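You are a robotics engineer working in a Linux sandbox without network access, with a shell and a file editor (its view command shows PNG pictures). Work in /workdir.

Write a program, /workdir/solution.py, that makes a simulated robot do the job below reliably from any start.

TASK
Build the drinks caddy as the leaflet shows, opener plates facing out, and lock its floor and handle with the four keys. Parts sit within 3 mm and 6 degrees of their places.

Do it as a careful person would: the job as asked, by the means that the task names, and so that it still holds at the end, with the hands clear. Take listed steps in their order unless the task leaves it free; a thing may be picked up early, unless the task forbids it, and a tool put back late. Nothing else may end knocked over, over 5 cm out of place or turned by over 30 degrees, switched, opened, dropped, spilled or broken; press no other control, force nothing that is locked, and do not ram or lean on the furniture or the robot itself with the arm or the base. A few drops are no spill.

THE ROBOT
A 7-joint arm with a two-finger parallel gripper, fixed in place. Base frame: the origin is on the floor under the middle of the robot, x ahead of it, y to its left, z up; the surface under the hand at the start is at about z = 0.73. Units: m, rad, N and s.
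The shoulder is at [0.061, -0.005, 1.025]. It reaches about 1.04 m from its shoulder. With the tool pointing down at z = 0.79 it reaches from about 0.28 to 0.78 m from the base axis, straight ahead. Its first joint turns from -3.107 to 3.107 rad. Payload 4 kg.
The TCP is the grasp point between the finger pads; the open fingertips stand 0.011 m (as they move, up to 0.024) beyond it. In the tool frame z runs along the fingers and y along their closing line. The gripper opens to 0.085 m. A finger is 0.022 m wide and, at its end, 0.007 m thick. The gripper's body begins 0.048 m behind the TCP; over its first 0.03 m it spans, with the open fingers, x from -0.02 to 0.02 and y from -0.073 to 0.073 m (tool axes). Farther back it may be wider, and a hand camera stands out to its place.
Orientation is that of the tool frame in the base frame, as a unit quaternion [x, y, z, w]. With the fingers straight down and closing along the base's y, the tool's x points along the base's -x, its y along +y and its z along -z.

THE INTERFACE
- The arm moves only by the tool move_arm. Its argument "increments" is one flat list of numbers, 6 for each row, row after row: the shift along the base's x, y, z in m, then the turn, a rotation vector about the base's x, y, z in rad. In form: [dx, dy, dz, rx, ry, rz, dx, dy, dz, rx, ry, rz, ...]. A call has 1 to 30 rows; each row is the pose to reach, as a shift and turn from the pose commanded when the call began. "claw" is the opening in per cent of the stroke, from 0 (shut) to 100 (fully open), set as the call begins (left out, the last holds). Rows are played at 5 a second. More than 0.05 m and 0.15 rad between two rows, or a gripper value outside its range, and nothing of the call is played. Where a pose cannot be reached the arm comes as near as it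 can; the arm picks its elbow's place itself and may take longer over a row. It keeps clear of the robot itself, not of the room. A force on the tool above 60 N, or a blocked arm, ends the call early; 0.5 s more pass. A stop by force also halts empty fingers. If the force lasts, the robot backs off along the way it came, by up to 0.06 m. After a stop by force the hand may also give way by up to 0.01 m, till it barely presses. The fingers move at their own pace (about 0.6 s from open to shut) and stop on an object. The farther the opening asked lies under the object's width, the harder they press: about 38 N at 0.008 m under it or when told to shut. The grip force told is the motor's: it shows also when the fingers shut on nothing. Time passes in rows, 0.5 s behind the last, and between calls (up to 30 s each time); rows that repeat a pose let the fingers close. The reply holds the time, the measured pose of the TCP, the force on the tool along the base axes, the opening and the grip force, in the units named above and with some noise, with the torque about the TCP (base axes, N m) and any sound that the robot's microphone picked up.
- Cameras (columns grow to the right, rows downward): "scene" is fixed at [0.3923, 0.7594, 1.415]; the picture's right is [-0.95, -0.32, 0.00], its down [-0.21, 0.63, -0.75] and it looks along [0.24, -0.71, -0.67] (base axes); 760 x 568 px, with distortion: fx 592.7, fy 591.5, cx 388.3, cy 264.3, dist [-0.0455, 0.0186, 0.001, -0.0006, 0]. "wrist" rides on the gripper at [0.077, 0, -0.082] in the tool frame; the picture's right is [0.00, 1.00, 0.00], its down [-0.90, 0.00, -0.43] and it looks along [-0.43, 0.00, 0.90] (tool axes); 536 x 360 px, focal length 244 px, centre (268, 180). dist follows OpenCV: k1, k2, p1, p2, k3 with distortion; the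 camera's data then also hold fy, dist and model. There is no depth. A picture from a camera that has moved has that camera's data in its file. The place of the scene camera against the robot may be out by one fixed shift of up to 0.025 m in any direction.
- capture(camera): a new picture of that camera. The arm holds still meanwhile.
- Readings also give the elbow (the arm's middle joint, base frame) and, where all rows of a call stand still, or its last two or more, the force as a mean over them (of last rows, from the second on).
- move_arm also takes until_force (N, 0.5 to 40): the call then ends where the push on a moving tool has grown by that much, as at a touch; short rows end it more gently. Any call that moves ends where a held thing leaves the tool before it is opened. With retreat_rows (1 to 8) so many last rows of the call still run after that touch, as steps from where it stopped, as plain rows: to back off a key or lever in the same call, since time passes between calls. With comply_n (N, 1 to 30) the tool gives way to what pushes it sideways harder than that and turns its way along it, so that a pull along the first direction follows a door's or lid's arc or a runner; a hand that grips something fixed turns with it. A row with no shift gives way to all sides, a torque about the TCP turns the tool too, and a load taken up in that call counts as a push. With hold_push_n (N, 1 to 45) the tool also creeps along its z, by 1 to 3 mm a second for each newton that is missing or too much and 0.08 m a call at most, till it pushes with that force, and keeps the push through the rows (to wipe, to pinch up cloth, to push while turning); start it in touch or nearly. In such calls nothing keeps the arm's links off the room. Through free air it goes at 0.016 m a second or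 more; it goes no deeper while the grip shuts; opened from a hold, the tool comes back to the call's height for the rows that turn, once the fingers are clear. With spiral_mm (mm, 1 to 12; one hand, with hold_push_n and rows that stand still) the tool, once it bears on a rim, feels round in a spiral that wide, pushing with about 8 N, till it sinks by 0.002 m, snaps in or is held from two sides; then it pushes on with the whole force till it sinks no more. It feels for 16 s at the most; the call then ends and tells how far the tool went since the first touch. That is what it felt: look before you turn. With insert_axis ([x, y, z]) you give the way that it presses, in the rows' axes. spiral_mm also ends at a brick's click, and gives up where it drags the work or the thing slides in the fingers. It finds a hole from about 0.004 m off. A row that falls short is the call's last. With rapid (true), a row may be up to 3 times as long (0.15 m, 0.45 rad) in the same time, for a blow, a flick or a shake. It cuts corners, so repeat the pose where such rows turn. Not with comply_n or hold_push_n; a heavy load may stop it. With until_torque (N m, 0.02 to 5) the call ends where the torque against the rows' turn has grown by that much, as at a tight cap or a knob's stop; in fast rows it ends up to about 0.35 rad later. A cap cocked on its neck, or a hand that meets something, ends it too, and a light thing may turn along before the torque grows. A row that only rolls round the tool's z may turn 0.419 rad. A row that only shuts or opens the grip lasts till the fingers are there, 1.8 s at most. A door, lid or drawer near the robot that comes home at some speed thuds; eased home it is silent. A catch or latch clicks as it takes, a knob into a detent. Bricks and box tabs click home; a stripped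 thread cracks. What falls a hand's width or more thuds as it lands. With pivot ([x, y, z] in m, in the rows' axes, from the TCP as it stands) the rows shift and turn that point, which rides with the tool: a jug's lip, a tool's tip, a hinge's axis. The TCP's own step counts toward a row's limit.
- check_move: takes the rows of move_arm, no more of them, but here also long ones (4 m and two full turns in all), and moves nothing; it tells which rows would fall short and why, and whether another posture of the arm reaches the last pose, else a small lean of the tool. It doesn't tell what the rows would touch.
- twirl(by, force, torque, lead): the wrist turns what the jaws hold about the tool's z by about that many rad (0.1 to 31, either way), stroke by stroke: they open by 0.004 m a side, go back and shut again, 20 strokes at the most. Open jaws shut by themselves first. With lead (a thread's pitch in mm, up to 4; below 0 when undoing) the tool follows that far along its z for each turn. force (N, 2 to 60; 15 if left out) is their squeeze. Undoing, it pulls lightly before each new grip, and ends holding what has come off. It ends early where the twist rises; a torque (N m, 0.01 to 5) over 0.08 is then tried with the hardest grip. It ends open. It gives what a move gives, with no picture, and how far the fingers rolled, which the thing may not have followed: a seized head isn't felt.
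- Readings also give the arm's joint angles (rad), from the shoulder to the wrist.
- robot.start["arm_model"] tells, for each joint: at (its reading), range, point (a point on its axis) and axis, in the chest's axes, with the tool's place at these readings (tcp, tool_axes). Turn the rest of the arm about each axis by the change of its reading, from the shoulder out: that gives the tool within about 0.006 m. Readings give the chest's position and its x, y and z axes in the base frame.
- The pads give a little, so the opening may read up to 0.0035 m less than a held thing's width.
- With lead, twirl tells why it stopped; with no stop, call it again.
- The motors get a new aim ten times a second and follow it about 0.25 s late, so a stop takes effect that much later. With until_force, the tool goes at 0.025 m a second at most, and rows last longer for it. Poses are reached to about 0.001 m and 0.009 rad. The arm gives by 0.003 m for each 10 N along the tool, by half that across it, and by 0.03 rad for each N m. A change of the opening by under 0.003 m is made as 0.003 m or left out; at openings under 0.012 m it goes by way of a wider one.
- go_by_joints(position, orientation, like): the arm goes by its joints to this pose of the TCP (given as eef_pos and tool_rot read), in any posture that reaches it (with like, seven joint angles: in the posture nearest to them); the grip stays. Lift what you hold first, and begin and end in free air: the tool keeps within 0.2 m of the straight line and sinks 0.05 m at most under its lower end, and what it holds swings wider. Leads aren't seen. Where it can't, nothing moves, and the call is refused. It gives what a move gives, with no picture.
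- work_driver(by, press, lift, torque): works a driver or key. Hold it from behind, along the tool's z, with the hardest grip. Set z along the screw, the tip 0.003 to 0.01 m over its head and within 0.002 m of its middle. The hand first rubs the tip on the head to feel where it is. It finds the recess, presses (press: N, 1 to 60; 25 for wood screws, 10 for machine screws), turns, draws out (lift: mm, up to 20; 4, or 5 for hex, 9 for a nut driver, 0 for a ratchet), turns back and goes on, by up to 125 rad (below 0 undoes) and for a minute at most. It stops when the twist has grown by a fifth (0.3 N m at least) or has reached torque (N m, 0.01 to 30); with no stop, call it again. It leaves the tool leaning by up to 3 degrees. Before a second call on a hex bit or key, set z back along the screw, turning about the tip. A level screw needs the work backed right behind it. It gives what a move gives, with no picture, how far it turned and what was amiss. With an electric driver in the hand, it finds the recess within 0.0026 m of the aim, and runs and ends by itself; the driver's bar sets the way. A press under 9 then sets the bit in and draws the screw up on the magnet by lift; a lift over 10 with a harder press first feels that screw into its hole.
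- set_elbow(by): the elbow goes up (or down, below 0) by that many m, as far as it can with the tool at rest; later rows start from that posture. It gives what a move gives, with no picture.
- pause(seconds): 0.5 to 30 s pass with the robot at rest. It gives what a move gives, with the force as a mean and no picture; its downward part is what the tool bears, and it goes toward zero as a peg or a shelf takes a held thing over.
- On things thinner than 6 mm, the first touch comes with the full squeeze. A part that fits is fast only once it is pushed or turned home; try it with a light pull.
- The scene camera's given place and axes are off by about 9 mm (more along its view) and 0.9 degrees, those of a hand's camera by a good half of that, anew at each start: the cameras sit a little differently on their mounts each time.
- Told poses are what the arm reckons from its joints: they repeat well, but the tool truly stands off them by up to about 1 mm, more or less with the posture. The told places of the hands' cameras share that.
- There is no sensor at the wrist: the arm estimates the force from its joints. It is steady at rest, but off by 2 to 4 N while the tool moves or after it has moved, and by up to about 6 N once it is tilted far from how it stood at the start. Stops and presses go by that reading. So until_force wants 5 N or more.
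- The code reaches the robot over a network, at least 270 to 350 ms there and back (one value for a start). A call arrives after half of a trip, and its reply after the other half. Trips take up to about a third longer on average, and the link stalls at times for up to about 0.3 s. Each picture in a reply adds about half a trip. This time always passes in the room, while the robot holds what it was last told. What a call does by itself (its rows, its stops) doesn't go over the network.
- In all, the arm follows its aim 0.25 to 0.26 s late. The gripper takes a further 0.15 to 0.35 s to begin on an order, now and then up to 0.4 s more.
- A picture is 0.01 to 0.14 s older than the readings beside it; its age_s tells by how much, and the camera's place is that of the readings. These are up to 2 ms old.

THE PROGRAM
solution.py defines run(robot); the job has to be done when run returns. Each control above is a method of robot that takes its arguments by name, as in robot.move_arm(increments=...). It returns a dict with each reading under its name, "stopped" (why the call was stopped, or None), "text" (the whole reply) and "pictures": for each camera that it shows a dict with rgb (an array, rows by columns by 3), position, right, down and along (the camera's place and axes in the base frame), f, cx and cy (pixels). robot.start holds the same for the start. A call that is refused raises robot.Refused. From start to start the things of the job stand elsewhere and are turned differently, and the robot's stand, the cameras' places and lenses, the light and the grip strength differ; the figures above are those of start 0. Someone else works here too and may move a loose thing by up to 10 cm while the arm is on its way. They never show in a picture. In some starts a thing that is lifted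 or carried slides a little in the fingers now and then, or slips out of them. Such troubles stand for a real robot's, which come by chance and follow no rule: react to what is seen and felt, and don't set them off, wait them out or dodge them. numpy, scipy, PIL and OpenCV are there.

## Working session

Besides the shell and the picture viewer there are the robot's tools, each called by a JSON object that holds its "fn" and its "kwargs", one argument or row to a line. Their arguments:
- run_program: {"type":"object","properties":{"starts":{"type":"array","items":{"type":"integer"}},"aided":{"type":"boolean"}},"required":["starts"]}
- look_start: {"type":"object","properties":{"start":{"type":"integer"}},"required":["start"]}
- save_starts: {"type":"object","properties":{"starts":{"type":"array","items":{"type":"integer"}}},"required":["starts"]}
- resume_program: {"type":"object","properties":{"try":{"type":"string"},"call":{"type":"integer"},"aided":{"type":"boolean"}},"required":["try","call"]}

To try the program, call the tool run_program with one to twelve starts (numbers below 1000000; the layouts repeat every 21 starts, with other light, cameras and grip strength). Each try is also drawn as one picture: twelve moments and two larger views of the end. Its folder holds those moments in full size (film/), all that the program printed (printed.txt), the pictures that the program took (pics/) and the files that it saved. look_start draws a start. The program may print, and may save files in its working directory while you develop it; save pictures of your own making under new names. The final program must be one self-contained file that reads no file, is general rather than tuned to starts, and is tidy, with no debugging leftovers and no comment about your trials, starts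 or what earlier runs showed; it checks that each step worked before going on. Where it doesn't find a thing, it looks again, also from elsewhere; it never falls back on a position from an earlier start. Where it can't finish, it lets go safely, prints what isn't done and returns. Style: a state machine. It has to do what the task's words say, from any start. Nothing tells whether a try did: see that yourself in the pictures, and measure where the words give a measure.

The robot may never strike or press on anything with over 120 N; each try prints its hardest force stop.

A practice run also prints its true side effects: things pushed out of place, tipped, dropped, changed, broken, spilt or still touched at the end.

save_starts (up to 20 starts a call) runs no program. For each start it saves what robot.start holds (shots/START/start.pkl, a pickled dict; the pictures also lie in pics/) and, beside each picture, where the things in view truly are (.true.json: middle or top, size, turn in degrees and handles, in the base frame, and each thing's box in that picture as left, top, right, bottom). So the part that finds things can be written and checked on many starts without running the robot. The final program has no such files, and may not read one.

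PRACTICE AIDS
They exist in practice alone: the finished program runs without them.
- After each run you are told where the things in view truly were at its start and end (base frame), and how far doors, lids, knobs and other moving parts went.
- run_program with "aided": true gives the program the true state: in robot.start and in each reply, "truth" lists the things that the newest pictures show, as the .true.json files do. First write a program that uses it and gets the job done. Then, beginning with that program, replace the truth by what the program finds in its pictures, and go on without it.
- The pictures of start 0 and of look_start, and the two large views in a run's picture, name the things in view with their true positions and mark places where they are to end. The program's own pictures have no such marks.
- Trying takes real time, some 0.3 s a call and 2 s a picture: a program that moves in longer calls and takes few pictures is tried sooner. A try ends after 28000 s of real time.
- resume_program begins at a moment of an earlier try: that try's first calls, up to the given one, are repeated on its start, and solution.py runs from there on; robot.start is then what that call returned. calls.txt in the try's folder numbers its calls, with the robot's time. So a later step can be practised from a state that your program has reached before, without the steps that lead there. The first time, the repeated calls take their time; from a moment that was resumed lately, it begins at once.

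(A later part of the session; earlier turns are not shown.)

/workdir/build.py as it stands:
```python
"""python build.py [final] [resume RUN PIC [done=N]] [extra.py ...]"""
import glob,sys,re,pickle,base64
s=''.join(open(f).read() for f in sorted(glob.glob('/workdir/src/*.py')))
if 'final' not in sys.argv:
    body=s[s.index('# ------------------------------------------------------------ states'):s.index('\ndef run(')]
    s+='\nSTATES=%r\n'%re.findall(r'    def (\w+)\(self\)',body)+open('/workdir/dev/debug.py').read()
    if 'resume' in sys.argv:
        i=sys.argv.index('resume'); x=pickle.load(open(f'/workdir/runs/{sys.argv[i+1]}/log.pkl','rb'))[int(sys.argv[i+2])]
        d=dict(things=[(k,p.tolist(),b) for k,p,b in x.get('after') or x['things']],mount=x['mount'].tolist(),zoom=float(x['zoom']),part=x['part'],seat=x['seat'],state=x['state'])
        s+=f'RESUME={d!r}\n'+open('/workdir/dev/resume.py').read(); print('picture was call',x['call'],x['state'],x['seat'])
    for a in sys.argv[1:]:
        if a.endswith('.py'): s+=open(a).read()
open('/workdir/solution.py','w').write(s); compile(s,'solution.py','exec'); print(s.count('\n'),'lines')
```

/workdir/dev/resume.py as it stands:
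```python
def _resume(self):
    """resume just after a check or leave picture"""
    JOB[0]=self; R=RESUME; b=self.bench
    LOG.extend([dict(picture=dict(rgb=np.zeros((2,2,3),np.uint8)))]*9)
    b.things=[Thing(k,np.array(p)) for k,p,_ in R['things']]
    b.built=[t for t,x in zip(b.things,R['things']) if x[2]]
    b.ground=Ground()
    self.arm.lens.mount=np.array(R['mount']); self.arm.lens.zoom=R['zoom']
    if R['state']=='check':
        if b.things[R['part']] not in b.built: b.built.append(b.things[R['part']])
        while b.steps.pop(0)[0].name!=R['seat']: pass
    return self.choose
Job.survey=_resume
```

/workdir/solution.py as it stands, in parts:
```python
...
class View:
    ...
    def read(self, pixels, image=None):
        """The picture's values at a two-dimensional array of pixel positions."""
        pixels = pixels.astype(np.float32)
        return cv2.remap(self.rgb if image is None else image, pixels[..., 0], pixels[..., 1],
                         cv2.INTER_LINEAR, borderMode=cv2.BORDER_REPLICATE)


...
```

```bash
cd /workdir; sed -n 1,330p src/f_job.py
```

```text
# ---------------------------------------------------------------- the job

# Tours of the camera: its spots over the table, and the tool's tilt.
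TOURS = [([(0.66, -0.17), (0.48, -0.17), (0.66, 0.15), (0.48, 0.15), (0.46, 0.47), (0.62, 0.45)], 25.5),
         ([(0.55, 0.58), (0.53, 0.32), (0.55, 0.0), (0.55, -0.32), (0.7, -0.25), (0.68, 0.0), (0.64, 0.3)], 0),
         ([(0.62, -0.3), (0.58, -0.05), (0.73, 0.0), (0.7, 0.28), (0.56, 0.28), (0.5, 0.58)], 25.5)]
UPRIGHT_ARM = (0.48, 0.15)
SURVEY_OPENING = 30
UP = np.array([0.0, 0.0, 1.0])
LEADS = {"end": [(0, 0, 18)], "side": [(0, -75, 0), (0, 75, 0)], "cross divider": [(0, -72, 0), (0, 72, 0)],
         "handle": [(112, 0, 9)]}
NUDGES = [(0, 0), (0, 0), (-1.2, 0), (1.2, 0), (0, 1.2), (0, -1.2)]
MOST_SETBACKS, MOST_STATES = 10, 450


def overhead(x, y, height=1.15, bearing=0.0, tilt=25.5):
    """The tool's pose that puts the camera at a point; with the usual tilt it looks straight down."""
    rotation = (spin(z=bearing) @ spin(y=-tilt))[:3, :3] @ DOWN
    return pose(np.array([x, y, height]) - rotation @ CAMERA_MOUNT[:3, 3], rotation)


class Job:
    """The state machine: each state does its work and returns the next one."""

    def __init__(self, robot):
        self.arm, self.bench = Arm(robot), Bench()
        self.errand, self.hold = None, None
        self.exit, self.tries, self.shifts = [], 0, 0
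        self.views, self.searches, self.calibrated = [], 0, False
        self.last_trouble = "the job takes too long"

    # ------------------------------------------------------------ helpers

    def way(self):
        return [self.bench.seated(self.errand.seat, place) for place in self.errand.seat.way]

    def tool_for(self, place):
        return place @ inv(self.hold)

    def leads(self):
        """The points of the held part that enter first, in the tool's frame."""
        return apply(self.hold, np.array(LEADS.get(self.errand.part.kind, [(0, 0, 0)])) * MM)

    def pads(self):
        """The middle of the finger pads, in the tool's frame."""
        return shift(z=finger_swing(self.errand.grip.width)[1] - 10)

    def present_grip(self):
        grip = copy(self.errand.grip)
        grip.tool = inv(self.hold)
        return grip

    def retry(self, reason):
        self.tries += 1
        print("!! retry", reason)
        if self.tries >= len(NUDGES):
            raise Trouble(reason)

    def held(self):
        return [self.errand.part] if self.hold is not None else []

    def bodies(self, opening):
        """The hand, at `opening` if it is empty, and what it holds."""
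        hand = bare_hand(round(self.arm.opening if self.held() else opening))
        return [hand] + [Solids([Thing(t.kind, self.hold)]) for t in self.held()]

    def route(self, target, opening=None):
        held = self.held()
        space = Space(self.bench.others(*held), [t for t in self.bench.built if t not in held])
        return space.route(self.bodies(opening), self.arm.tool, target, sum(40 if t.kind == "end" else 25 for t in held))

    def follow(self, corners, opening=None):
        """Goes through the corners of a route, with the held part or with the fingers at `opening`."""
        self.exit = []
        for corner in corners:
            if max(apart(self.arm.tool, corner)) > 1:
                self.exit = [self.arm.tool]
                self.arm.move(corner, 0.045 if self.hold is None else 0.03)
                self.exit = []
            if self.hold is not None:
                self.check_hold()
            elif abs(self.arm.opening - opening) > 2:
                self.arm.set_opening(opening)

    def bring(self, place):
        """Carries the held part to a place, and looks at it before the way down."""
        self.follow(self.route(self.tool_for(place))[:-1])
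        self.refit_hold(self.arm.look())
        self.follow(self.route(self.tool_for(place)))

    def hover(self, tool):
        """Goes to a pose, or as far above it as the hand and what it holds need."""
        space, bodies = Space(self.bench.others(*self.held())), self.bodies(SURVEY_OPENING)
        for height in range(0, 200, 20):
            target = drawn_in(raised(tool, height))
            if min(space.gap(solids, target) for solids in bodies) >= Space.FAR:
                break
        self.follow(self.route(target, SURVEY_OPENING), SURVEY_OPENING)

    def unwind(self):
        """Sets a wound-up arm right; that is a short way where its upper arm stands upright."""
        if self.arm.is_wound():
            self.hover(overhead(*UPRIGHT_ARM))
            self.arm.raise_elbow()
            with suppress(self.arm.robot.Refused):
                self.arm.swing_to(self.arm.aim)

    def look_from(self, tool):
        self.unwind()
        self.hover(tool)
        return self.arm.look([Thing(t.kind, self.hold) for t in self.held()])

    def look_over(self, spots, height=1.15, bearing=0, tilt=25.5):
        """Adds pictures from above some spots; a spot that the arm cannot get to is left out."""
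        for x, y in spots:
            try:
                self.views.append(self.look_from(overhead(x, y, height, bearing, tilt)))
            except Trouble:
                if np.linalg.norm(self.arm.force) > 15 or (self.hold is not None and not self.holding()):
                    raise

    def holding(self):
        return -4.5 < self.arm.opening - self.errand.grip.width < 2.5

    def check_hold(self):
        self.errand.part.place = self.arm.tool @ self.hold
        if not self.holding():
            raise Trouble(f"the {self.errand.part.kind} is not in the fingers")

    def close(self):
        """Grasps the part; the fingers centre it, and leave it as it stood between them otherwise."""
        grip = self.errand.grip
        resting = inv(self.arm.tool) @ self.errand.part.place
        self.arm.set_opening(0)
        self.hold = from_step(to_step(resting @ grip.tool) * (1, 0, 1, 0, 1, 0)) @ inv(grip.tool)
        self.check_hold()

    def let_go(self):
        """Opens the fingers a little. Their way out is up, or straight back if one is over the other."""
        grip, aim = self.errand.grip, self.arm.aim
        self.arm.set_opening(grip.loose)
        self.hold = None
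        self.exit = [aim @ shift(z=-grip.approach) if abs(aim[2, 1]) > 0.5 else raised(aim, grip.approach)]

    def withdraw(self, back=None):
        """Opens the fingers and takes them off the part."""
        if self.hold is not None:
            self.let_go()
        self.exit = self.exit if back is None else [back]
        self.arm.move(self.exit[0], 0.012)
        self.exit = []

    def touch_down(self, height):
        """Lowers the held part onto the table, which levels it, and opens the fingers a little."""
        part = self.errand.part
        self.exit = [self.arm.aim]
        if not self.arm.feel(-UP, [height - 4, height + 44], [4, 0.6], 7):
            raise Trouble(f"the {part.kind} does not meet the table")
        self.check_hold()
        if Solids([part]).cloud[:, 2].min() > TABLE + 9 * MM:
            raise Trouble(f"the {part.kind} meets something above the table")
        self.let_go()
        part.place = settled(part)

    def regrip(self, view):
        """Takes the part anew where it stands between the fingers."""
        part, grip = self.errand.part, self.errand.grip
        self.refit(view, [part])
        if max(apart(self.arm.tool, part.place @ grip.tool)) > 3:
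            self.arm.move(part.place @ grip.tool, 0.008)
        self.close()

    def slide(self, places, pace):
        """Slides the held part over the table through some places, `pace` millimetres at a time."""
        places = [levelled(p) for p in [self.errand.part.place] + places]
        tool = inv(places[0]) @ raised(self.arm.aim, 0.2)
        if not self.arm.play([p @ tool for a, b in zip(places, places[1:]) for p in between(a, b, pace * MM, 0.7 * pace * DEG)]):
            raise Trouble(f"the {self.errand.part.kind} does not slide")
        self.check_hold()

    def refit(self, view, things, shifts=(0,), yaws=(0,)):
        """Corrects the place of things that move as one; they may have slid by `shifts` along their x, or turned."""
        fit = fit_on_table([view], things, self.bench.others(*things), [(x, 0, 0, 0, 0, yaw) for x in shifts for yaw in yaws])
        if fit.score < 0.55:
            raise Trouble(f"the {things[0].kind} is not where it was")
        fit.adopt()
        return fit

    def refit_caddy(self, view, shifts=(0,)):
        return self.refit(view, [t for t in self.bench.built if t is not self.errand.part], shifts)

    def between_pads(self, hold):
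        """Whether the pads would still have the part, if it sat so in the hand."""
        points = apply(inv(self.pads()) @ hold, body(self.errand.part.kind).cloud) / MM
        return ((np.abs(points[:, 0]) < 13) & (points[:, 2] < 8)).any()

    def refit_hold(self, view):
        """The part is taken to sit as it did, unless the picture shows that it has slid between the pads.

        A key slides straight down; a board that is held off its middle also tips toward its heavy end."""
        part = self.errand.part
        part.place = view.tool @ self.hold
        others, tips = Solids(self.bench.others(part)), part.kind != "key"
        down = view.tool[:3, :3].T @ -UP
        frame = view.tool @ self.pads() @ spin(y=np.arctan2(down[0], down[2]) / DEG)
        fit = Fit([view], [part], others, frame, [0.1, 0.15, 0.1, 0.1, 0.08, 0.1])
        seeds = [(0, 0)]
        if fit.score < 0.7:
            seeds += [(z, angle) for z in range(-8, 41, 8) for angle in (range(-30, 31, 10) if tips else [0])]
        prior, search = [0.8, 0.15, 4, 0.1, 4 if tips else 0.08, 0.1], {0: 2, 2: 5, 4: 6} if tips else {0: 2.5, 2: 5}
        fits = [Fit([view], [part], others, frame, prior, search, (0, 0, z, 0, angle, 0)) for z, angle in seeds]
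        slid = max([fit] + [f for f in fits if self.between_pads(inv(view.tool) @ f.move @ part.place)],
                   key=lambda f: f.score - np.abs(f.offset) @ (0.002, 0, 0.001, 0, 0.004, 0))
        print("    slid?", round(fit.score, 2), round(slid.score, 2), slid.offset)
        if slid.score > fit.score + (0.05 if slid.offset[4] > 3 else 0.15) and (tips or abs(slid.offset[2]) > 2):
            fit = slid
        part.place = frame @ from_step(fit.offset * Fit.UNIT * (tips, 1, 1, 1, 1, 1)) @ inv(frame) @ part.place
        self.hold = inv(view.tool) @ part.place
        return fit

    def refit_hole(self, view, shifts):
        """Places the caddy by the end that the handle is to pass; returns how far (mm) that end's hole leans away."""
        seat, part = self.errand.seat, self.errand.part
        run = self.bench.frame @ seat.mirror
        ends = sorted(self.bench.fitted("end"), key=lambda t: (inv(run) @ t.place)[0, 3])
        end = ends[seat.manner == "push"]
        foot = pose(end.place[:3, 3], run[:3, :3])
        fit = max((Fit([view], [end], Solids(self.bench.others(end)), foot, [2, 2, 0.3, 0.05, 3, 1.5], search, (x, 0, 0, 0, 0, 0))
                   for x in shifts for search in (None, {0: 5, 1: 3, 4: 5})), key=lambda f: f.score - 0.003 * abs(f.offset[0]))
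        print("    hole", round(fit.score, 2), fit.count, fit.offset)
        if fit.score < 0.5:
            raise Trouble("the caddy is not where it was")
        move = foot @ from_step(fit.offset * Fit.UNIT * (1, 1, 0, 0, 0, 1)) @ inv(foot)
        for thing in self.bench.built:
            if thing is not part:
                thing.place = move @ thing.place
        return (SILL + 9) * np.sin(fit.offset[4] * DEG)

    def sight_hole(self, shifts=(0,)):
        """Measures the caddy while the handle is in it, where the handle keeps its place in the fingers."""
        view = self.arm.look()
        self.check_hold()
        return self.refit_hole(view, shifts)

    def sight(self):
        """Measures the held part and its seat in one picture."""
        if self.errand.seat.manner == "push":
            return self.sight_hole()
        view = self.arm.look()
        self.refit_hold(view)
        if self.errand.part.kind == "handle":
            return self.refit_hole(view, (0,))
        self.refit_caddy(view)
        riders = self.bench.riders()
        if riders:
            fit = Fit([view], riders, Solids(self.bench.others(*riders)), self.bench.frame, [3, 0.2, 0.2, 0.03, 0.03, 0.03], {0: 5})
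            print("    riders", round(fit.score, 2), fit.count, fit.offset)
            if fit.score > 0.65 and abs(fit.offset[0]) > 3:
                fit.adopt()

    def shortfall(self, away=0.0):
        """How far (mm) the handle still has to go through a hole that leans away."""
        return -(inv(self.way()[-1]) @ self.errand.part.place)[0, 3] / MM + away

    def advance(self, rows, origin, force):
        """Takes the tool from `origin` through some rows of the part's way in; returns False if it was stopped."""
        frame = self.way()[-2]
        steps = [shift(depth, a, b) if self.errand.part.kind == "handle" else shift(a, b, -depth) @ spin(x=pitch)
                 for depth, a, b, pitch in rows]
        free = self.arm.play([frame @ step @ inv(frame) @ origin for step in steps], until_force=force)
        self.check_hold()
        return free

    def hold_serves(self):
        """Whether the part can be put in as it sits in the fingers."""
        part, grip = self.errand.part, self.errand.grip
        slip = np.abs(to_step(inv(self.pads()) @ self.hold @ grip.tool @ self.pads())) / Fit.UNIT
        space = Space(self.bench.others(part), [t for t in self.bench.built if t is not part])
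        return slip.max() < (3 if part.kind == "key" else 7) and put_margin(space, part.kind, self.way(), self.present_grip()) > 2

    def is_seated(self, view):
        """Whether a picture shows the part at home; if it shows it a little off, the part's place is taken from it."""
        part, seat = self.errand.part, self.errand.seat
        with suppress(Trouble):
            self.refit_caddy(view)
        part.place = self.bench.seated(seat, seat.home)
        others = Solids(self.bench.others(part))
        snug = Fit([view], [part], others, part.place, [0.7, 0.7, 0.5, 0.3, 0.3, 0.3])
        free = max((Fit([view], [part], others, part.place, [2, 2, 3, 1, 1, 1], {0: 5, 1: 5, 2: 8}, (0, 0, z, 0, 0, 0))
                    for z in (0, 12, 24)), key=lambda fit: fit.score - 0.002 * abs(fit.offset[2]))
        print("    seated", round(snug.score, 2), round(free.score, 2), free.count, free.offset.round(1))
        if snug.score > max(0.65, free.score - 0.15) or (free.score > 0.65 and np.abs(free.offset[:3]).max() < 5):
            return True
        if free.score > 0.65:
            part.place = free.moved()[0].place
        return False

    def entered(self, depth):
        """Whether the held part's leading points have come that far along their way in."""
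        start, home = self.way()[-2:]
        run = (home[:3, 3] - start[:3, 3]) / np.linalg.norm(home[:3, 3] - start[:3, 3])
        gone = (apply(self.arm.tool, self.leads()) - apply(self.tool_for(start), self.leads())) @ run / MM
        print("    gone", gone, "of", round(depth, 1))
        return gone.min() > depth

    # ------------------------------------------------------------ states

    def begin(self):
        self.arm.move(raised(self.arm.tool, max(1.04 - self.arm.tool[2, 3], 0) / MM))
        self.arm.swing_to(overhead(*TOURS[0][0][0]))
        return self.search

    def search(self):
        """Looks the table over, from other spots each time that something stays unseen."""
        spots, tilt = TOURS[self.searches % len(TOURS)]
        self.look_over(spots, tilt=tilt)
        self.searches += 1
        return self.list_things if self.bench.built else self.meet_floor

    def meet_floor(self):
        """Finds the floor, and calibrates the hand camera on it."""
        floor = find_floor(self.views)
        for bearing, tilt in ((70, 20), (-70, 10)):
            self.look_over([floor.place[:2, 3] - (0.03, 0)], 1.12, bearing, tilt)
        if calibrate(self.views, floor, []) < 0.6:
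            self.arm.lens.mount, self.arm.lens.zoom = np.eye(4), 1.0
            raise Trouble("the floor is not clearly to be seen")
        self.bench.things, self.bench.built = [floor], [floor]
```

```bash
cd /workdir; sed -n 330,640p src/f_job.py
```

```text
        self.bench.things, self.bench.built = [floor], [floor]
        return self.list_things

    def list_things(self):
        """Finds every part; one that has fallen or was moved is looked at again from near by."""
        bench, held = self.bench, self.held()
        doubtful = [t for t in take_stock(bench, self.views, held) if self.calibrated or is_fallen(t)]
        for thing in doubtful:
            for bearing in (-50, 50):
                self.look_over([thing.place[:2, 3] - 0.04 * turn([0, 0, bearing * DEG])[:2, 0]], 0.95, bearing, 15)
        if doubtful:
            bench.things = bench.others(*doubtful)
            take_stock(bench, self.views, held)
        if not self.calibrated:
            self.look_over([bench.frame[:2, 3] + (0.03, 0)], 0.95, 0, 10)
            calibrate(self.views, bench.built[0], bench.others(*bench.built))
            centre_fingers(self.views)
            self.calibrated = True
        self.views, self.searches = [], 0
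        return self.reseat if held else self.choose

    def choose(self):
        if not self.bench.steps:
            return self.inspect
        if self.bench.steps[0][0].manner == "centre":
            return self.gauge
        self.errand = self.bench.next_errand()
        return self.approach

    def approach(self):
        part, grip, flip = self.errand.part, self.errand.grip, self.errand.flip
        part.place = part.place @ flip
        self.unwind()
        self.follow(self.route(part.place @ grip.start, grip.wide), grip.wide)
        view = self.arm.look()
        if self.errand.seat.manner == "push":
            with suppress(Trouble):
                self.refit_caddy(view)
        self.refit(view, self.bench.built if self.errand.seat.manner == "centre" else [part],
                   yaws=(0, -10, 10) if part.kind == "key" else (0,))
        self.arm.settle(part.place @ grip.start)
        return self.take

    def take(self):
        part, grip, manner = self.errand.part, self.errand.grip, self.errand.seat.manner
        self.exit, self.tries = [self.arm.aim], 0
        direction = step_between(part.place @ grip.start, part.place @ grip.tool)[:3] / (grip.approach * MM)
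        if self.arm.feel(direction, [grip.approach], [5], 12):
            raise Trouble(f"the fingers met something at the {part.kind}")
        way = self.way()
        self.close()
        if manner == "drag":
            self.slide(way[-1:], 5)
            return self.leave
        if manner == "slide" and max(apart(part.place, way[-1])) < 36:
            return self.slide_end
        return {"push": self.align, "centre": self.centre_handle}.get(manner, self.lift)

    def lift(self):
        self.arm.move(raised(self.arm.aim, 35), 0.012)
        self.check_hold()
        return self.carry

    def carry(self):
        self.bring(self.way()[0])
        return {"park": self.park, "slide": self.stand_end}.get(self.errand.seat.manner, self.align)

    def park(self):
        self.refit_hold(self.arm.look())
        self.arm.settle(self.tool_for(self.way()[0]))
        self.touch_down(32)
        self.errand.part.parkings += 1
        return self.leave

    def leave(self):
        """Lets go of a part that stands on the table, and sees that it stays there."""
        part = self.errand.part
        self.withdraw()
        part.place = settled(part)
        self.refit(self.arm.look(), [part])
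        return self.choose

    def reseat(self):
        """Stands a part that sits badly in the fingers on the table, and takes it anew."""
        if self.errand.seat.manner == "park":
            return self.set_down
        spot = self.bench.resting_spot(self.errand.part, 0, [self.present_grip(), self.errand.grip])
        self.bring(raised(spot, 32))
        self.touch_down(32)
        self.regrip(self.arm.look())
        return self.lift

    def set_down(self):
        """Puts the held part down at the nearest spot with room."""
        part = self.errand.part
        self.bring(raised(self.bench.resting_spot(part, nearest_rest(part)[0], [self.present_grip()]), 32))
        self.touch_down(32)
        return self.leave

    def stand_end(self):
        """Stands the end on the table before its tenon and takes it anew, so that it is truly upright."""
        self.sight()
        self.arm.settle(self.tool_for(self.way()[0]), self.leads().mean(0))
        self.touch_down(32)
        view = self.arm.look()
        self.refit_caddy(view)
        self.regrip(view)
        return self.hook_end

    def hook_end(self):
        """Lays one wall of the mortise against the tenon and swings the other wall round its corner."""
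        seat, before = self.errand.seat, self.bench.frame
        self.exit = [self.arm.aim, raised(self.arm.aim, 35)]
        moves = [(117, 3.5, 9), (107.3, 3.5, 9), (107.3, -1.5, 9), (105, -2.3, 0), (98, -1.6, -0.7)]
        self.slide([before @ seat.mirror @ end_askew(seat.hand, *move) for move in moves], 1.5)
        self.refit_caddy(self.arm.look(), (0, -10 * seat.mirror[0, 0]))
        if abs((inv(before) @ self.bench.frame)[0, 3]) < 4 * MM:
            return self.slide_end
        self.retry(f"the {seat.name} does not go on its tenon")
        self.slide([self.errand.part.place @ shift(10)], 2)
        return self.hook_end

    def slide_end(self):
        self.slide([self.bench.frame @ self.errand.seat.home @ shift(x) for x in (26, -5)], 3)
        return self.release

    def align(self):
        self.sight()
        if self.errand.seat.manner != "push" and not self.hold_serves():
            self.retry(f"the {self.errand.part.kind} keeps sliding in the fingers")
            return self.reseat
        a, b = NUDGES[self.tries]
        nudge = shift(0, b, a) if self.errand.part.kind == "handle" else shift(a, b, 0)
        self.exit = [self.arm.aim]
        for _ in range(3):
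            target, lead = self.tool_for(self.way()[1] @ nudge), self.leads().mean(0)
            error = np.linalg.norm(apply(target, lead) - apply(self.arm.tool, lead)) / MM
            self.arm.settle(target, lead)
            if error < 2 or self.errand.seat.manner == "drop":
                break
            self.sight()
        return self.enter_hole if self.errand.part.kind == "handle" else self.insert

    def enter_hole(self):
        """Feels for the hole with the handle's tip; an end that leans away shows that the tip is blocked."""
        entry = self.arm.aim
        self.exit = [entry] + self.exit
        before = self.shortfall()
        self.advance(straight(0, 4, 1) + creeping(4, 14, 2.2 if self.tries else 1.5) + creeping(14, 18), entry, 10)
        depth = before - self.shortfall(self.sight_hole((0, 6, 12))) - 4
        print("    gone", round(depth, 1))
        if depth > 6:
            return self.thread if self.errand.seat.manner == "thread" else self.push_through
        self.retry(f"the {self.errand.seat.name} does not go in")
        self.arm.move(entry, 0.005)
        return self.reseat if self.errand.seat.manner == "thread" and self.tries == 3 else self.align

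    def thread(self):
        """Slides the handle nose down, so that it cannot bind, until it balances in the first end."""
        stroke, before = self.shortfall(), self.bench.frame
        while stroke > 2 and apart(before, self.bench.frame)[0] < 25:
            self.advance(straight(0, min(stroke, 25), 2), self.arm.aim, 12)
            stroke = self.shortfall(self.sight_hole((0, 8, 16, 24)))
            print("    short", round(stroke, 1))
            left = self.shortfall()
            self.arm.settle(self.tool_for(self.way()[-1] @ shift(-left)), apply(self.hold, (left * MM, 0, 9 * MM)))
        if stroke > 2:
            raise Trouble("the handle binds in the first end")
        self.arm.move(self.tool_for(raised(self.bench.frame @ self.errand.seat.home, 0.5)), 0.002)
        return self.release

    def push_through(self):
        self.advance(creeping(0, self.shortfall()), self.arm.aim, 12)
        self.withdraw()
        self.bench.steps.pop(0)
        return self.choose

    def gauge(self):
        """Measures from above how evenly the handle stands out of the ends."""
        bench = self.bench
        view = self.look_from(overhead(*bench.frame[:2, 3], 1.14, heading(bench.frame) / DEG - 90))
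        riders = bench.riders()
        self.refit(view, [t for t in bench.built if t not in riders], np.linspace(-40, 40, 11))
        self.refit(view, riders, np.linspace(-48, 48, 13))
        offset = (inv(bench.frame) @ bench.fitted("handle")[0].place)[0, 3] / MM
        print("    short", round(offset, 1))
        if abs(offset) < (1.2 if self.shifts < 3 else 2.5):
            self.shifts = 0
            bench.steps.pop(0)
            return self.choose
        self.shifts += 1
        if self.shifts > 6:
            raise Trouble("the handle does not come to the middle")
        if abs(offset) > 39:
            bench.steps.insert(0, PUSH_SEATS)
        self.errand = bench.next_errand()
        return self.approach

    def centre_handle(self):
        rows = [(x, y, z + 0.6, 0) for x, y, z, _ in creeping(0, self.shortfall())]
        self.advance(rows + [(rows[-1][0], 0, 0, 0)], self.arm.aim, 12)
        self.withdraw()
        return self.choose

    def insert(self):
        """Goes in slowly, swaying at each mouth, and sees after each that the part has passed it."""
        seat, kind = self.errand.seat, self.errand.part.kind
        start, home = self.way()[-2:]
        length = apart(start, home)[0]
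        clear, depth, passed = self.arm.aim, 0.0, True
        self.exit = [clear] + self.exit
        if seat.manner == "press":
            self.advance([(0, -x, 0, 0) for x in range(1, 5)], clear, 15)
        entry = self.arm.aim
        for rows in seat.stages if kind != "key" or self.tries else []:
            passed, depth = self.advance(rows, entry, 15), rows[-1][0]
            if passed and kind != "key" and seat.manner != "drop":
                self.refit_hold(self.arm.look())
                passed = self.entered(depth - 3.5)
            if not passed:
                break
        if passed:
            if seat.manner != "drop":
                rows = straight(0, 10, 1.5) if depth == 0 else []
                self.advance(rows + straight(max(depth, 10), length - 4, 5) + straight(length - 4, length + 3, 1.5), entry, 15)
            if self.entered(length - 3.5):
                return self.release
        self.retry(f"the {seat.name} does not go in")
        self.arm.move(entry, 0.008)
        self.arm.move(clear)
        return self.reseat if self.tries % 3 == (1 if seat.manner == "drop" else 0) else self.align

    def release(self):
        part, seat = self.errand.part, self.errand.seat
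        self.withdraw(self.tool_for(self.way()[0]) if part.kind == "key" else None)
        part.place = self.bench.seated(seat, seat.home)
        return self.check

    def check(self):
        """Sees that the part has stayed in its seat, if need be from above too."""
        view = self.arm.look()
        if not self.is_seated(view) and not self.is_seated(self.look_from(overhead(*self.bench.frame[:2, 3], 1.1, 40))):
            raise Trouble(f"the {self.errand.seat.name} is not in its place")
        if self.errand.part not in self.bench.built:
            self.bench.built.append(self.errand.part)
        self.bench.steps.pop(0)
        return self.choose

    def inspect(self):
        """Looks at the finished caddy from both ends; the hand stays high above it."""
        bench = self.bench
        self.look_over([apply(bench.frame, (x, 0, 0))[:2] for x in (-0.17, 0.17)], 1.14)
        fits = [Fit(self.views, [t], Solids(bench.others(t)), t.place, [2, 2, 1.5, 1, 1, 2], {0: 3, 1: 3}) for t in bench.built]
        print("    seated", [(round(f.score, 2), f.count) for f in fits])
        amiss = [fit.things[0].kind for fit in fits if fit.count > 20 and fit.score < 0.4]
        print(f"Not sure of the {', '.join(amiss)}." if amiss else "Done: the caddy is built and locked.")

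    def recover(self):
        """Backs out into free air, to look the table over again."""
        if self.hold is not None:
            self.arm.set_opening(0)
            if not self.holding():
                self.bench.things = [t for t in self.bench.things if t is not self.errand.part or t in self.bench.built]
                self.let_go()
            elif self.errand.seat.manner == "push":
                self.arm.play(glide(self.arm.aim, self.tool_for(self.way()[0]), 0.004, 0.02), until_force=15)
                self.errand.part.place = self.arm.tool @ self.hold
                self.let_go()
            elif self.errand.seat.manner in ("centre", "drag") or self.errand.part.place[2, 3] < TABLE + 2 * MM:
                self.let_go()
        exits, self.exit, self.tries = self.exit, [], 0
        for place in exits:
            self.arm.play(glide(self.arm.aim, place, 0.01, 0.05))
        return self.search

    def give_up(self):
        """Puts down what the hand holds, draws back, and tells what is left."""
        for action in (self.recover, self.set_down, self.recover):
            with suppress(Trouble, self.arm.robot.Refused):
                if self.hold is not None or action != self.set_down:
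                    action()
        with suppress(Trouble, self.arm.robot.Refused):
            if self.hold is not None:
                self.arm.feel(-UP, [400], [4], 7)
                self.withdraw()
            self.arm.move(drawn_in(raised(self.arm.aim, max(1.04 - self.arm.aim[2, 3], 0) / MM)))
        left = ", ".join(seats[0].name for seats in self.bench.steps if seats[0].manner != "centre")
        print(f"Not done, because {self.last_trouble}. Still to be put in: {left or 'nothing'}.")


def run(robot):
    job = Job(robot)
    state, setbacks = job.begin, 0
    for _ in range(MOST_STATES):
        try:
            state = state()
        except Exception as trouble:
            setbacks += 1
            job.last_trouble = trouble
            state = job.recover
        if state is None:
            return
        if setbacks > MOST_SETBACKS:
            break
    job.give_up()
```

```bash
cd /workdir; python - <<'E'
s=open('build.py').read()
s=s.replace("open('/workdir/solution.py','w')","else:\n    s=re.sub(r'(?m)^ +print\\(\"(!!|    ).*\\n','',s)\nopen('/workdir/solution.py','w')")
open('build.py','w').write(s)
E
python build.py final; grep -n "print" solution.py; head -5 solution.py; python -m pyflakes solution.py 2>&1 | head; awk '{ if (length($0)>140) c++ } END {print c}' solution.py; cat s.sh d.sh; cat dev/debug.py
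```

```text
2219 lines
2170:        print(f"Not sure of the {', '.join(amiss)}." if amiss else "Done: the caddy is built and locked.")
2202:        print(f"Not done, because {self.last_trouble}. Still to be put in: {left or 'nothing'}.")
from contextlib import suppress
from copy import copy
from functools import lru_cache, partial

import cv2
python3.13: No module named pyflakes
2
#!/bin/bash
# s.sh run : short story of each try
for d in /workdir/runs/$1*; do echo "--- $(basename $d): $(grep -E "^==|!!|^Not|^Done|^>>" $d/dbg.txt | sed 's/: [a-z ]* at \[.*/;/; s/^== //; s/.s spot on the table/-park/; s/left /L/; s/right /R/; s/floor key/fk/; s/handle key/hk/; s/ divider//; s/trouble in //; s/ the / /g; s/handle.s first end/h1/; s/handle.s middle/hm/' | uniq -c | sed 's/^ *1 //' | tr -s ' ' | tr '\n' ' ' | cut -c1-${2:-700})"; done
#!/bin/bash
# d.sh run pattern lines-after [lines-before]
grep -B${4:-0} -A${3:-30} -m1 -- "$2" /workdir/runs/$1/dbg.txt | tr -s ' ' | sed 's/\[ /[/g; s/ \]/]/g; s/ -\?0\. / 0 /g; s/ -\?0\. / 0 /g; s/ R\[[^]]*\]//; s/ el[0-9.]* q\[[^]]*\]//; s/ el[0-9.]*//; s/stopped in row/stop/; s/ the force on the tool.*/ force/; s/ move / m/; s/^ //' | ( [ -n "$T" ] && cat || sed 's/ T\[[^]]*\]//' ) | sed -E 's/([0-9]\.[0-9])[0-9]( |\])/\1\2/g' | cut -c1-${W:-170}


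# ================================================================ development only
import pickle, time, traceback
np.set_printoptions(precision=2, suppress=True, linewidth=200)
_F=open('dbg.txt','w'); _print=print
def print(*a): _print(*a,file=_F); _F.flush()
LOG = []; TRUTH = {}; JOB = [None]; NCALL = [0]; LAST = [None]
def _kind(n): return n.replace('caddy ','').replace('tusk ','').replace('end rack','rack').replace('board rack','rack')
def _tplace(t):
    k=_kind(t['name']); p=on_table(*t['centre'][:2],t['yaw']*DEG); p[2,3]=t['foot_top_z'][0]
    if t['name']=='end rack': p=p@spin(z=180)
    if k=='leaflet': p=p@spin(z=90)@shift(-96.5)
    return p
def TRUTH_THINGS():
    return [Thing(_kind(t['name']),_tplace(t)) for t in TRUTH.values() if _kind(t['name']) in SHAPES]
class Spy:
    def __init__(s,r): s.r=r; s.start=r.start; s.Refused=r.Refused; s.t=0
    def rot(s,r):
        R=Rotation.from_quat(r['tool_rot']); d=(R*s.__dict__.get('R',R).inv()).as_rotvec()/DEG; s.R=R; return d.round(1)
    def __getattr__(s,n):
        def f(**k):
            r=getattr(s.r,n)(**k); NCALL[0]+=1
            if NCALL[0]>1000: print('>> too many calls'); raise SystemExit
            if n=='capture':
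                LAST[0]=r.get('truth')
                j=JOB[0]
                for t in r.get('truth') or []:
                    if 'yaw' in t and 'size' in t:
                        if j.calibrated and _kind(t['name']) in SHAPES and t['tilt']>20 and t['foot_top_z'][0]<0.76: print(f"    ?? {t['name']} lies at {t['centre']} yaw {t['yaw']} tilt {t['tilt']}")
                        elif j.calibrated and _kind(t['name']) in SHAPES:
                            q=_tplace(t); pc=r['pictures'][k['camera']]
                            tool=pose(pc['position'],np.c_[pc['right'],pc['down'],pc['along']])@inv(CAMERA_MOUNT)
                            d=min([apart(tool@j.hold if j.hold is not None and o is j.errand.part else o.place,q)[0] for o in j.bench.things if o.kind==_kind(t['name'])] or [0])
                            if d>4.5+6*(t['name']=='caddy leaflet')+9*any(o.kind=='short divider' for o in j.bench.built): print(f"    ?? {t['name']} is {d:.0f} mm off the model: {t['centre']} yaw {t['yaw']} tilt {t['tilt']}")
                LOG.append(dict(picture=r['pictures'][k['camera']],camera=k['camera'],opening=j.arm.opening,mount=j.arm.lens.mount,zoom=j.arm.lens.zoom,truth=r.get('truth'),call=NCALL[0],
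                    things=[(t.kind,t.place.copy(),t in j.bench.built) for t in j.bench.things],hold=j.hold,
                    part=j.bench.things.index(j.errand.part) if j.errand and j.errand.part in j.bench.things else None,state=getattr(j,'dbg',''),seat=j.errand and j.errand.seat.name))
                print(f'    [{NCALL[0]}] picture {len(LOG)-1}')
                if j.errand and 'handle' in j.errand.seat.name and j.dbg not in('approach','carry','check'): _relative(('end','handle','key'))
            elif n!='check_move':
                s.t=r['time_s']
                inc=np.reshape(k.get('increments',[0]*6),(-1,6))
                print(f"    [{NCALL[0]}] {r['time_s']:.0f}s {n[:4]} {len(inc)} {inc[-1]/Fit.UNIT} {' '.join(f'{a[0]}{b:.0f}' for a,b in k.items() if a in('claw','until_force'))} -> {r['eef_pos']} R{s.rot(r)} F{r['contact_force']} T{r['ft_torque']} w{r['gripper_width']*1000:.1f} el{r['elbow'][2]:.2f} q{np.round(r['joint angles'][:3],1)} {(r['stopped'] or '')[:60]}")
            return r
        return f
def _wrap(cls,name):
    f=getattr(cls,name)
    def g(self,*a,**k):
        r=f(self,*a,**k)
        if r is not None and hasattr(r,'score'):
            print(f'    {name} {r.things[0].kind} x{len(r.things)} score {r.score:.2f} n{r.count} off {r.offset}')
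            LOG[-1]['after']=[(t.kind,t.place.copy(),t in self.bench.built) for t in self.bench.things]
        return r
    setattr(cls,name,g)
for _n in ('refit','refit_hold'): _wrap(Job,_n)
def _relative(only=None):
    T=[t for t in LAST[0] or [] if 'yaw' in t and 'size' in t]; fl=[t for t in T if t['name']=='caddy floor']
    if not fl: return
    p=_tplace(fl[0]); p=p@HALF_TURN if p[1,0]<0 else p
    o=f"  truth floor {fl[0]['centre']} {fl[0]['yaw']} t{fl[0]['tilt']}:"
    for t in T:
        q=inv(p)@_tplace(t)
        if t is not fl[0] and np.abs(q[:2,3]).max()<0.135 and _kind(t['name']) not in('key block','rack') and (not only or (_kind(t['name']) in only and (t['name']!='tusk key' or q[2,3]>0.1))): o+=f" {_kind(t['name'])}{(q[:3,3]/MM).round(0).astype(int).tolist()}/{heading(q)/DEG:.0f}/t{t['tilt']}"
    print(o)
def _state(name):
    f=getattr(Job,name)
    def g(self):
        self.dbg=name; JOB[0]=self
        e=self.errand
        print(f"  {name}" if name!='approach' else f"== {e.seat.name}: {e.part.kind} at {e.part.place[:3,3].round(3).tolist()} merit {e.merit:.1f} grip {to_step(e.grip.tool)[:3]/MM} z {e.grip.tool[:3,2]}")
        try: r=f(self)
        except Trouble as t: print('!! trouble in',name,':',t); raise
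        except Exception: print('!! CRASH',traceback.format_exc()); raise
        if name in('check','gauge','inspect'): _relative()
        if name=='list_things': print('    stock',[(t.kind,nearest_rest(t)[0],t.place[:3,3].round(3).tolist()) for t in self.bench.things if nearest_rest(t)[0]])
        return r
    setattr(Job,name,g)
for _n in STATES: _state(_n)
_run=run
def run(robot):
    t0=time.process_time()
    try: _run(Spy(robot))
    except SystemExit: pass
    except Exception: _print(traceback.format_exc()[-600:]); print(traceback.format_exc())
    finally:
        for x in LOG: x['picture']=dict(x['picture'],rgb=cv2.imencode('.png',x['picture']['rgb'])[1])
        pickle.dump(LOG,open('log.pkl','wb')); print('cpu',round(time.process_time()-t0))
        _print(''.join(l for l in open('dbg.txt') if l.startswith(('Not','Done','>>')))[-500:])
```

{"fn": "run_program", "kwargs": {
  "starts": [301,302,303,304]
}}

```text
start 301: the program ran to its end; ended at 845 s after 395 calls; force stops 0; side effects: none; picture: runs/030_start301/film.png
truly, at the start (base frame, m): caddy floor middle [0.574, 0.125, 0.742], turned -93.0 degrees; caddy end middle [0.557, 0.363, 0.844], turned 74.0 degrees; caddy side middle [0.572, 0.417, 0.774], turned -106.0 degrees; cross divider middle [0.586, 0.467, 0.762], turned -106.0 degrees; caddy end middle [0.605, -0.123, 0.844], turned -70.0 degrees; caddy side middle [0.625, -0.176, 0.774], turned -70.0 degrees; short divider middle [0.643, -0.224, 0.762], turned -70.0 degrees; caddy handle middle [0.72, 0.152, 0.739], turned -91.0 degrees; tusk key middle [0.395, -0.023, 0.751], turned 131.0 degrees; tusk key middle [0.388, 0.302, 0.751], turned 83.0 degrees; tusk key middle [0.581, 0.273, 0.751], turned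 98.0 degrees; tusk key middle [0.466, -0.052, 0.751], turned -169.0 degrees; board rack middle [0.623, -0.172, 0.743], turned -70.0 degrees; key block middle [0.418, 0.12, 0.742], turned -90.0 degrees
truly, at the end (base frame, m): caddy floor middle [0.576, 0.122, 0.742], turned -94.0 degrees; caddy end middle [0.581, 0.2, 0.836], turned 86.0 degrees; caddy side middle [0.504, 0.128, 0.79], turned -4.0 degrees; cross divider middle [0.576, 0.123, 0.802], turned -94.0 degrees; caddy end middle [0.571, 0.044, 0.836], turned -94.0 degrees; caddy side middle [0.648, 0.118, 0.79], turned -4.0 degrees; short divider middle [0.576, 0.123, 0.802], turned -4.0 degrees; caddy handle middle [0.576, 0.121, 0.911], turned -94.0 degrees; tusk key middle [0.581, 0.214, 0.919], turned -94.0 degrees; tusk key middle [0.57, 0.03, 0.753], turned -94.0 degrees; tusk key middle [0.57, 0.029, 0.919], turned -94.0 degrees; tusk key middle [0.582, 0.215, 0.753], turned -94.0 degrees; end rack middle [0.571, 0.412, 0.743], turned -106.0 degrees; key block middle [0.418, 0.12, 0.742], turned -90.0 degrees; caddy leaflet middle [0.853, 0.187, 0.863], turned -89.0 degrees
Done: the caddy is built and locked.

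start 302: the program ran to its end; ended at 1311 s after 599 calls; force stops 0; side effects: none; picture: runs/030_start302/film.png
truly, at the start (base frame, m): caddy floor middle [0.613, 0.174, 0.742], turned -92.0 degrees; caddy end middle [0.614, 0.347, 0.844], turned 79.0 degrees; caddy side middle [0.625, 0.402, 0.774], turned -101.0 degrees; cross divider middle [0.635, 0.453, 0.762], turned -101.0 degrees; caddy end middle [0.521, -0.083, 0.844], turned -96.0 degrees; caddy side middle [0.516, -0.139, 0.774], turned -96.0 degrees; short divider middle [0.51, -0.19, 0.762], turned -96.0 degrees; caddy handle middle [0.739, 0.166, 0.739], turned -90.0 degrees; tusk key middle [0.521, 0.448, 0.751], turned -109.0 degrees; tusk key middle [0.515, 0.025, 0.751], turned 35.0 degrees; tusk key middle [0.578, 0.0, 0.751], turned 107.0 degrees; tusk key middle [0.689, -0.002, 0.751], turned -102.0 degrees; key block middle [0.468, 0.17, 0.742], turned -90.0 degrees; end rack middle [0.624, 0.398, 0.743], turned -101.0 degrees
truly, at the end (base frame, m): caddy floor middle [0.613, 0.171, 0.742], turned -92.0 degrees; caddy end middle [0.614, 0.249, 0.836], turned 88.0 degrees; caddy side middle [0.685, 0.17, 0.79], turned -2.0 degrees; cross divider middle [0.613, 0.172, 0.802], turned 88.0 degrees; caddy end middle [0.61, 0.093, 0.836], turned -92.0 degrees; caddy side middle [0.541, 0.174, 0.79], turned -2.0 degrees; short divider middle [0.612, 0.172, 0.802], turned -2.0 degrees; caddy handle middle [0.612, 0.171, 0.911], turned -92.0 degrees; tusk key middle [0.615, 0.263, 0.919], turned -92.0 degrees; tusk key middle [0.616, 0.264, 0.753], turned 88.0 degrees; tusk key middle [0.694, -0.011, 0.736], turned -105.0 degrees; end rack middle [0.624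, 0.398, 0.743], turned -102.0 degrees; key block middle [0.468, 0.17, 0.742], turned -90.0 degrees; caddy leaflet middle [0.876, 0.203, 0.863], turned -89.0 degrees
Not done, because the key is not to be seen. Still to be put in: right handle key.

start 303: the program ran to its end; ended at 908 s after 457 calls; force stops 0; side effects: none; picture: runs/030_start303/film.png
truly, at the start (base frame, m): caddy floor middle [0.546, 0.097, 0.742], turned -89.0 degrees; caddy end middle [0.628, 0.344, 0.844], turned 101.0 degrees; caddy side middle [0.617, 0.399, 0.774], turned -79.0 degrees; cross divider middle [0.607, 0.45, 0.762], turned -79.0 degrees; caddy end middle [0.518, -0.081, 0.844], turned -75.0 degrees; caddy side middle [0.532, -0.135, 0.774], turned -75.0 degrees; short divider middle [0.546, -0.185, 0.762], turned -75.0 degrees; caddy handle middle [0.692, 0.131, 0.739], turned -81.0 degrees; tusk key middle [0.56, 0.24, 0.751], turned -46.0 degrees; tusk key middle [0.659, -0.048, 0.751], turned 23.0 degrees; tusk key middle [0.458, 0.4, 0.751], turned 61.0 degrees; tusk key middle [0.388, -0.021, 0.751], turned -103.0 degrees; key block middle [0.418, 0.12, 0.742], turned -90.0 degrees; board rack middle [0.531, -0.131, 0.743], turned -75.0 degrees; caddy leaflet middle [0.845, 0.021, 0.863], turned -89.0 degrees
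truly, at the end (base frame, m): caddy floor middle [0.548, 0.109, 0.742], turned -90.0 degrees; caddy end middle [0.548, 0.188, 0.836], turned 90.0 degrees; caddy side middle [0.477, 0.111, 0.79], turned 0.0 degrees; cross divider middle [0.549, 0.111, 0.802], turned 90.0 degrees; caddy end middle [0.549, 0.032, 0.836], turned -90.0 degrees; caddy side middle [0.621, 0.111, 0.79], turned 0.0 degrees; short divider middle [0.549, 0.111, 0.802], turned 0.0 degrees; caddy handle middle [0.548, 0.11, 0.911], turned -90.0 degrees; tusk key middle [0.549, 0.018, 0.919], turned 90.0 degrees; tusk key middle [0.547, 0.203, 0.919], turned 90.0 degrees; tusk key middle [0.548, 0.202, 0.753], turned 90.0 degrees; tusk key middle [0.548, 0.017, 0.753], turned -90.0 degrees; end rack middle [0.618, 0.395, 0.743], turned -79.0 degrees; key block middle [0.418, 0.12, 0.742], turned -90.0 degrees
Done: the caddy is built and locked.

start 304: the program ran to its end; ended at 853 s after 409 calls; force stops 0; side effects: none; picture: runs/030_start304/film.png
truly, at the start (base frame, m): caddy floor middle [0.662, 0.138, 0.742], turned -84.0 degrees; caddy end middle [0.639, 0.316, 0.844], turned 109.0 degrees; caddy side middle [0.621, 0.369, 0.774], turned -71.0 degrees; cross divider middle [0.604, 0.418, 0.762], turned -71.0 degrees; caddy end middle [0.736, -0.096, 0.844], turned -114.0 degrees; caddy side middle [0.713, -0.147, 0.774], turned -114.0 degrees; short divider middle [0.692, -0.194, 0.762], turned -114.0 degrees; caddy handle middle [0.809, 0.218, 0.739], turned 96.0 degrees; tusk key middle [0.59, -0.017, 0.751], turned 24.0 degrees; tusk key middle [0.57, -0.111, 0.751], turned -32.0 degrees; tusk key middle [0.489, -0.007, 0.751], turned -89.0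 degrees; key block middle [0.518, 0.12, 0.742], turned -90.0 degrees; end rack middle [0.622, 0.365, 0.743], turned -71.0 degrees
truly, at the end (base frame, m): caddy floor middle [0.663, 0.134, 0.742], turned -85.0 degrees; caddy end middle [0.656, 0.212, 0.836], turned 95.0 degrees; caddy side middle [0.734, 0.141, 0.79], turned -175.0 degrees; cross divider middle [0.663, 0.136, 0.802], turned -85.0 degrees; caddy end middle [0.669, 0.056, 0.836], turned -85.0 degrees; caddy side middle [0.591, 0.129, 0.79], turned 5.0 degrees; short divider middle [0.662, 0.135, 0.802], turned 5.0 degrees; caddy handle middle [0.663, 0.133, 0.911], turned 95.0 degrees; tusk key middle [0.671, 0.041, 0.919], turned -85.0 degrees; tusk key middle [0.654, 0.226, 0.919], turned -85.0 degrees; tusk key middle [0.655, 0.227, 0.753], turned 95.0 degrees; tusk key middle [0.67, 0.042, 0.753], turned -85.0 degrees; end rack middle [0.622, 0.365, 0.743], turned -71.0 degrees; key block middle [0.518, 0.12, 0.742], turned -90.0 degrees
Done: the caddy is built and locked.
```

View /workdir/runs/030_start302/film.png

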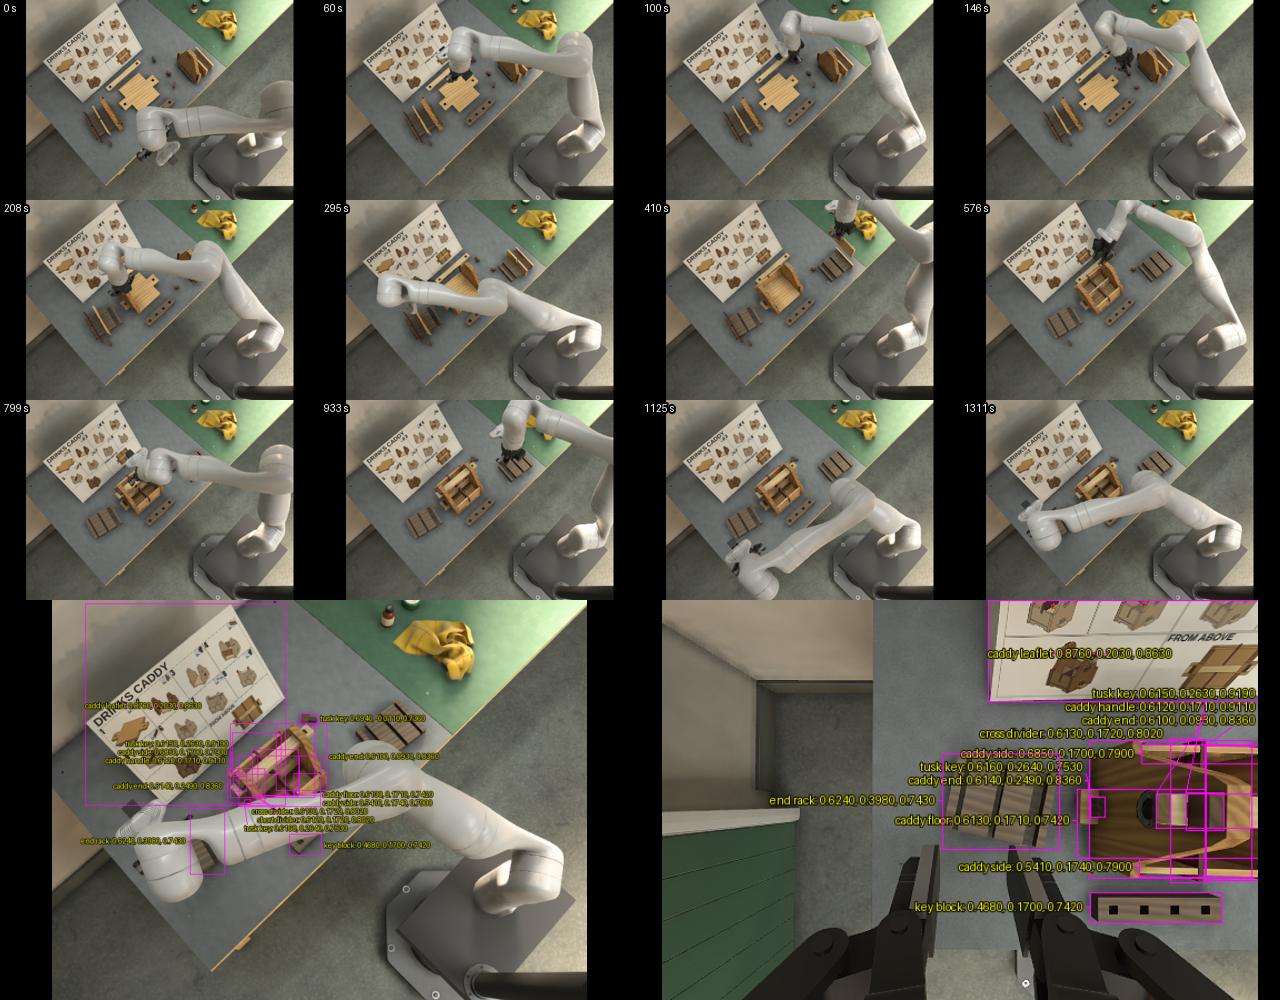

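```bash
cd /workdir; ls runs/030_start302 | head; ls runs/030_start302/pics | wc -l; wc -l runs/030_start302/calls.txt; grep -n -i "stopp\|thud\|left the" runs/030_start302/calls.txt | head -20; sed -n 1,5p runs/030_start302/calls.txt | cut -c1-250; ls runs/030_start302/pics | tail -100 | grep png | tr '\n' ' '
```

```text
calls.txt
film
film.png
pics
printed.txt
solution.py
336
599 runs/030_start302/calls.txt
1 0.9 s move_arm
2 7.1 s go_by_joints
3 8.9 s move_arm
4 9.3 s capture
5 11.2 s move_arm
529_wrist.png 531_wrist.png 534_wrist.png 536_wrist.png 539_wrist.png 542_wrist.png 545_wrist.png 547_wrist.png 549_wrist.png 552_wrist.png 554_wrist.png 556_wrist.png 559_wrist.png 561_wrist.png 563_wrist.png 565_wrist.png 567_wrist.png 570_wrist.png 572_wrist.png 576_wrist.png 578_wrist.png 581_wrist.png 584_wrist.png 586_wrist.png 588_wrist.png 590_wrist.png 593_wrist.png 596_wrist.png 598_wrist.png 601_wrist.png 604_wrist.png 608_wrist.png 610_wrist.png 612_wrist.png 614_wrist.png 617_wrist.png 619_wrist.png 622_wrist.png 626_wrist.png 628_wrist.png 630_wrist.png 633_wrist.png 635_wrist.png 638_wrist.png 641_wrist.png 643_wrist.png 647_wrist.png 649_wrist.png 651_wrist.png 654_wrist.png 
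```

```bash
cd /workdir; python build.py
```

```text
2323 lines
```

{"fn": "run_program", "kwargs": {
  "starts": [302],
  "aided": true
}}

```text
start 302: the program ran to its end; ended at 1164 s after 584 calls; force stops 0; side effects: none; picture: runs/031_start302/film.png
truly, at the start (base frame, m): caddy floor middle [0.613, 0.174, 0.742], turned -92.0 degrees; caddy end middle [0.614, 0.347, 0.844], turned 79.0 degrees; caddy side middle [0.625, 0.402, 0.774], turned -101.0 degrees; cross divider middle [0.635, 0.453, 0.762], turned -101.0 degrees; caddy end middle [0.521, -0.083, 0.844], turned -96.0 degrees; caddy side middle [0.516, -0.139, 0.774], turned -96.0 degrees; short divider middle [0.51, -0.19, 0.762], turned -96.0 degrees; caddy handle middle [0.739, 0.166, 0.739], turned -90.0 degrees; tusk key middle [0.521, 0.448, 0.751], turned -109.0 degrees; tusk key middle [0.515, 0.025, 0.751], turned 35.0 degrees; tusk key middle [0.578, 0.0, 0.751], turned 107.0 degrees; tusk key middle [0.689, -0.002, 0.751], turned -102.0 degrees; key block middle [0.468, 0.17, 0.742], turned -90.0 degrees; end rack middle [0.624, 0.398, 0.743], turned -101.0 degrees
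truly, at the end (base frame, m): caddy floor middle [0.614, 0.173, 0.742], turned -91.0 degrees; caddy end middle [0.616, 0.251, 0.836], turned 89.0 degrees; caddy side middle [0.686, 0.172, 0.79], turned -1.0 degrees; cross divider middle [0.614, 0.174, 0.802], turned 89.0 degrees; caddy end middle [0.612, 0.094, 0.836], turned -91.0 degrees; caddy side middle [0.542, 0.175, 0.79], turned -1.0 degrees; short divider middle [0.614, 0.174, 0.802], turned -1.0 degrees; caddy handle middle [0.614, 0.172, 0.911], turned -91.0 degrees; tusk key middle [0.616, 0.265, 0.919], turned -91.0 degrees; tusk key middle [0.616, 0.266, 0.753], turned 89.0 degrees; tusk key middle [0.612, 0.079, 0.919], turned -91.0 degrees; end rack middle [0.624, 0.398, 0.743], turned -102.0 degrees; key block middle [0.468, 0.17, 0.742], turned -90.0 degrees; caddy leaflet middle [0.876, 0.203, 0.863], turned -89.0 degrees
Done: the caddy is built and locked.
```

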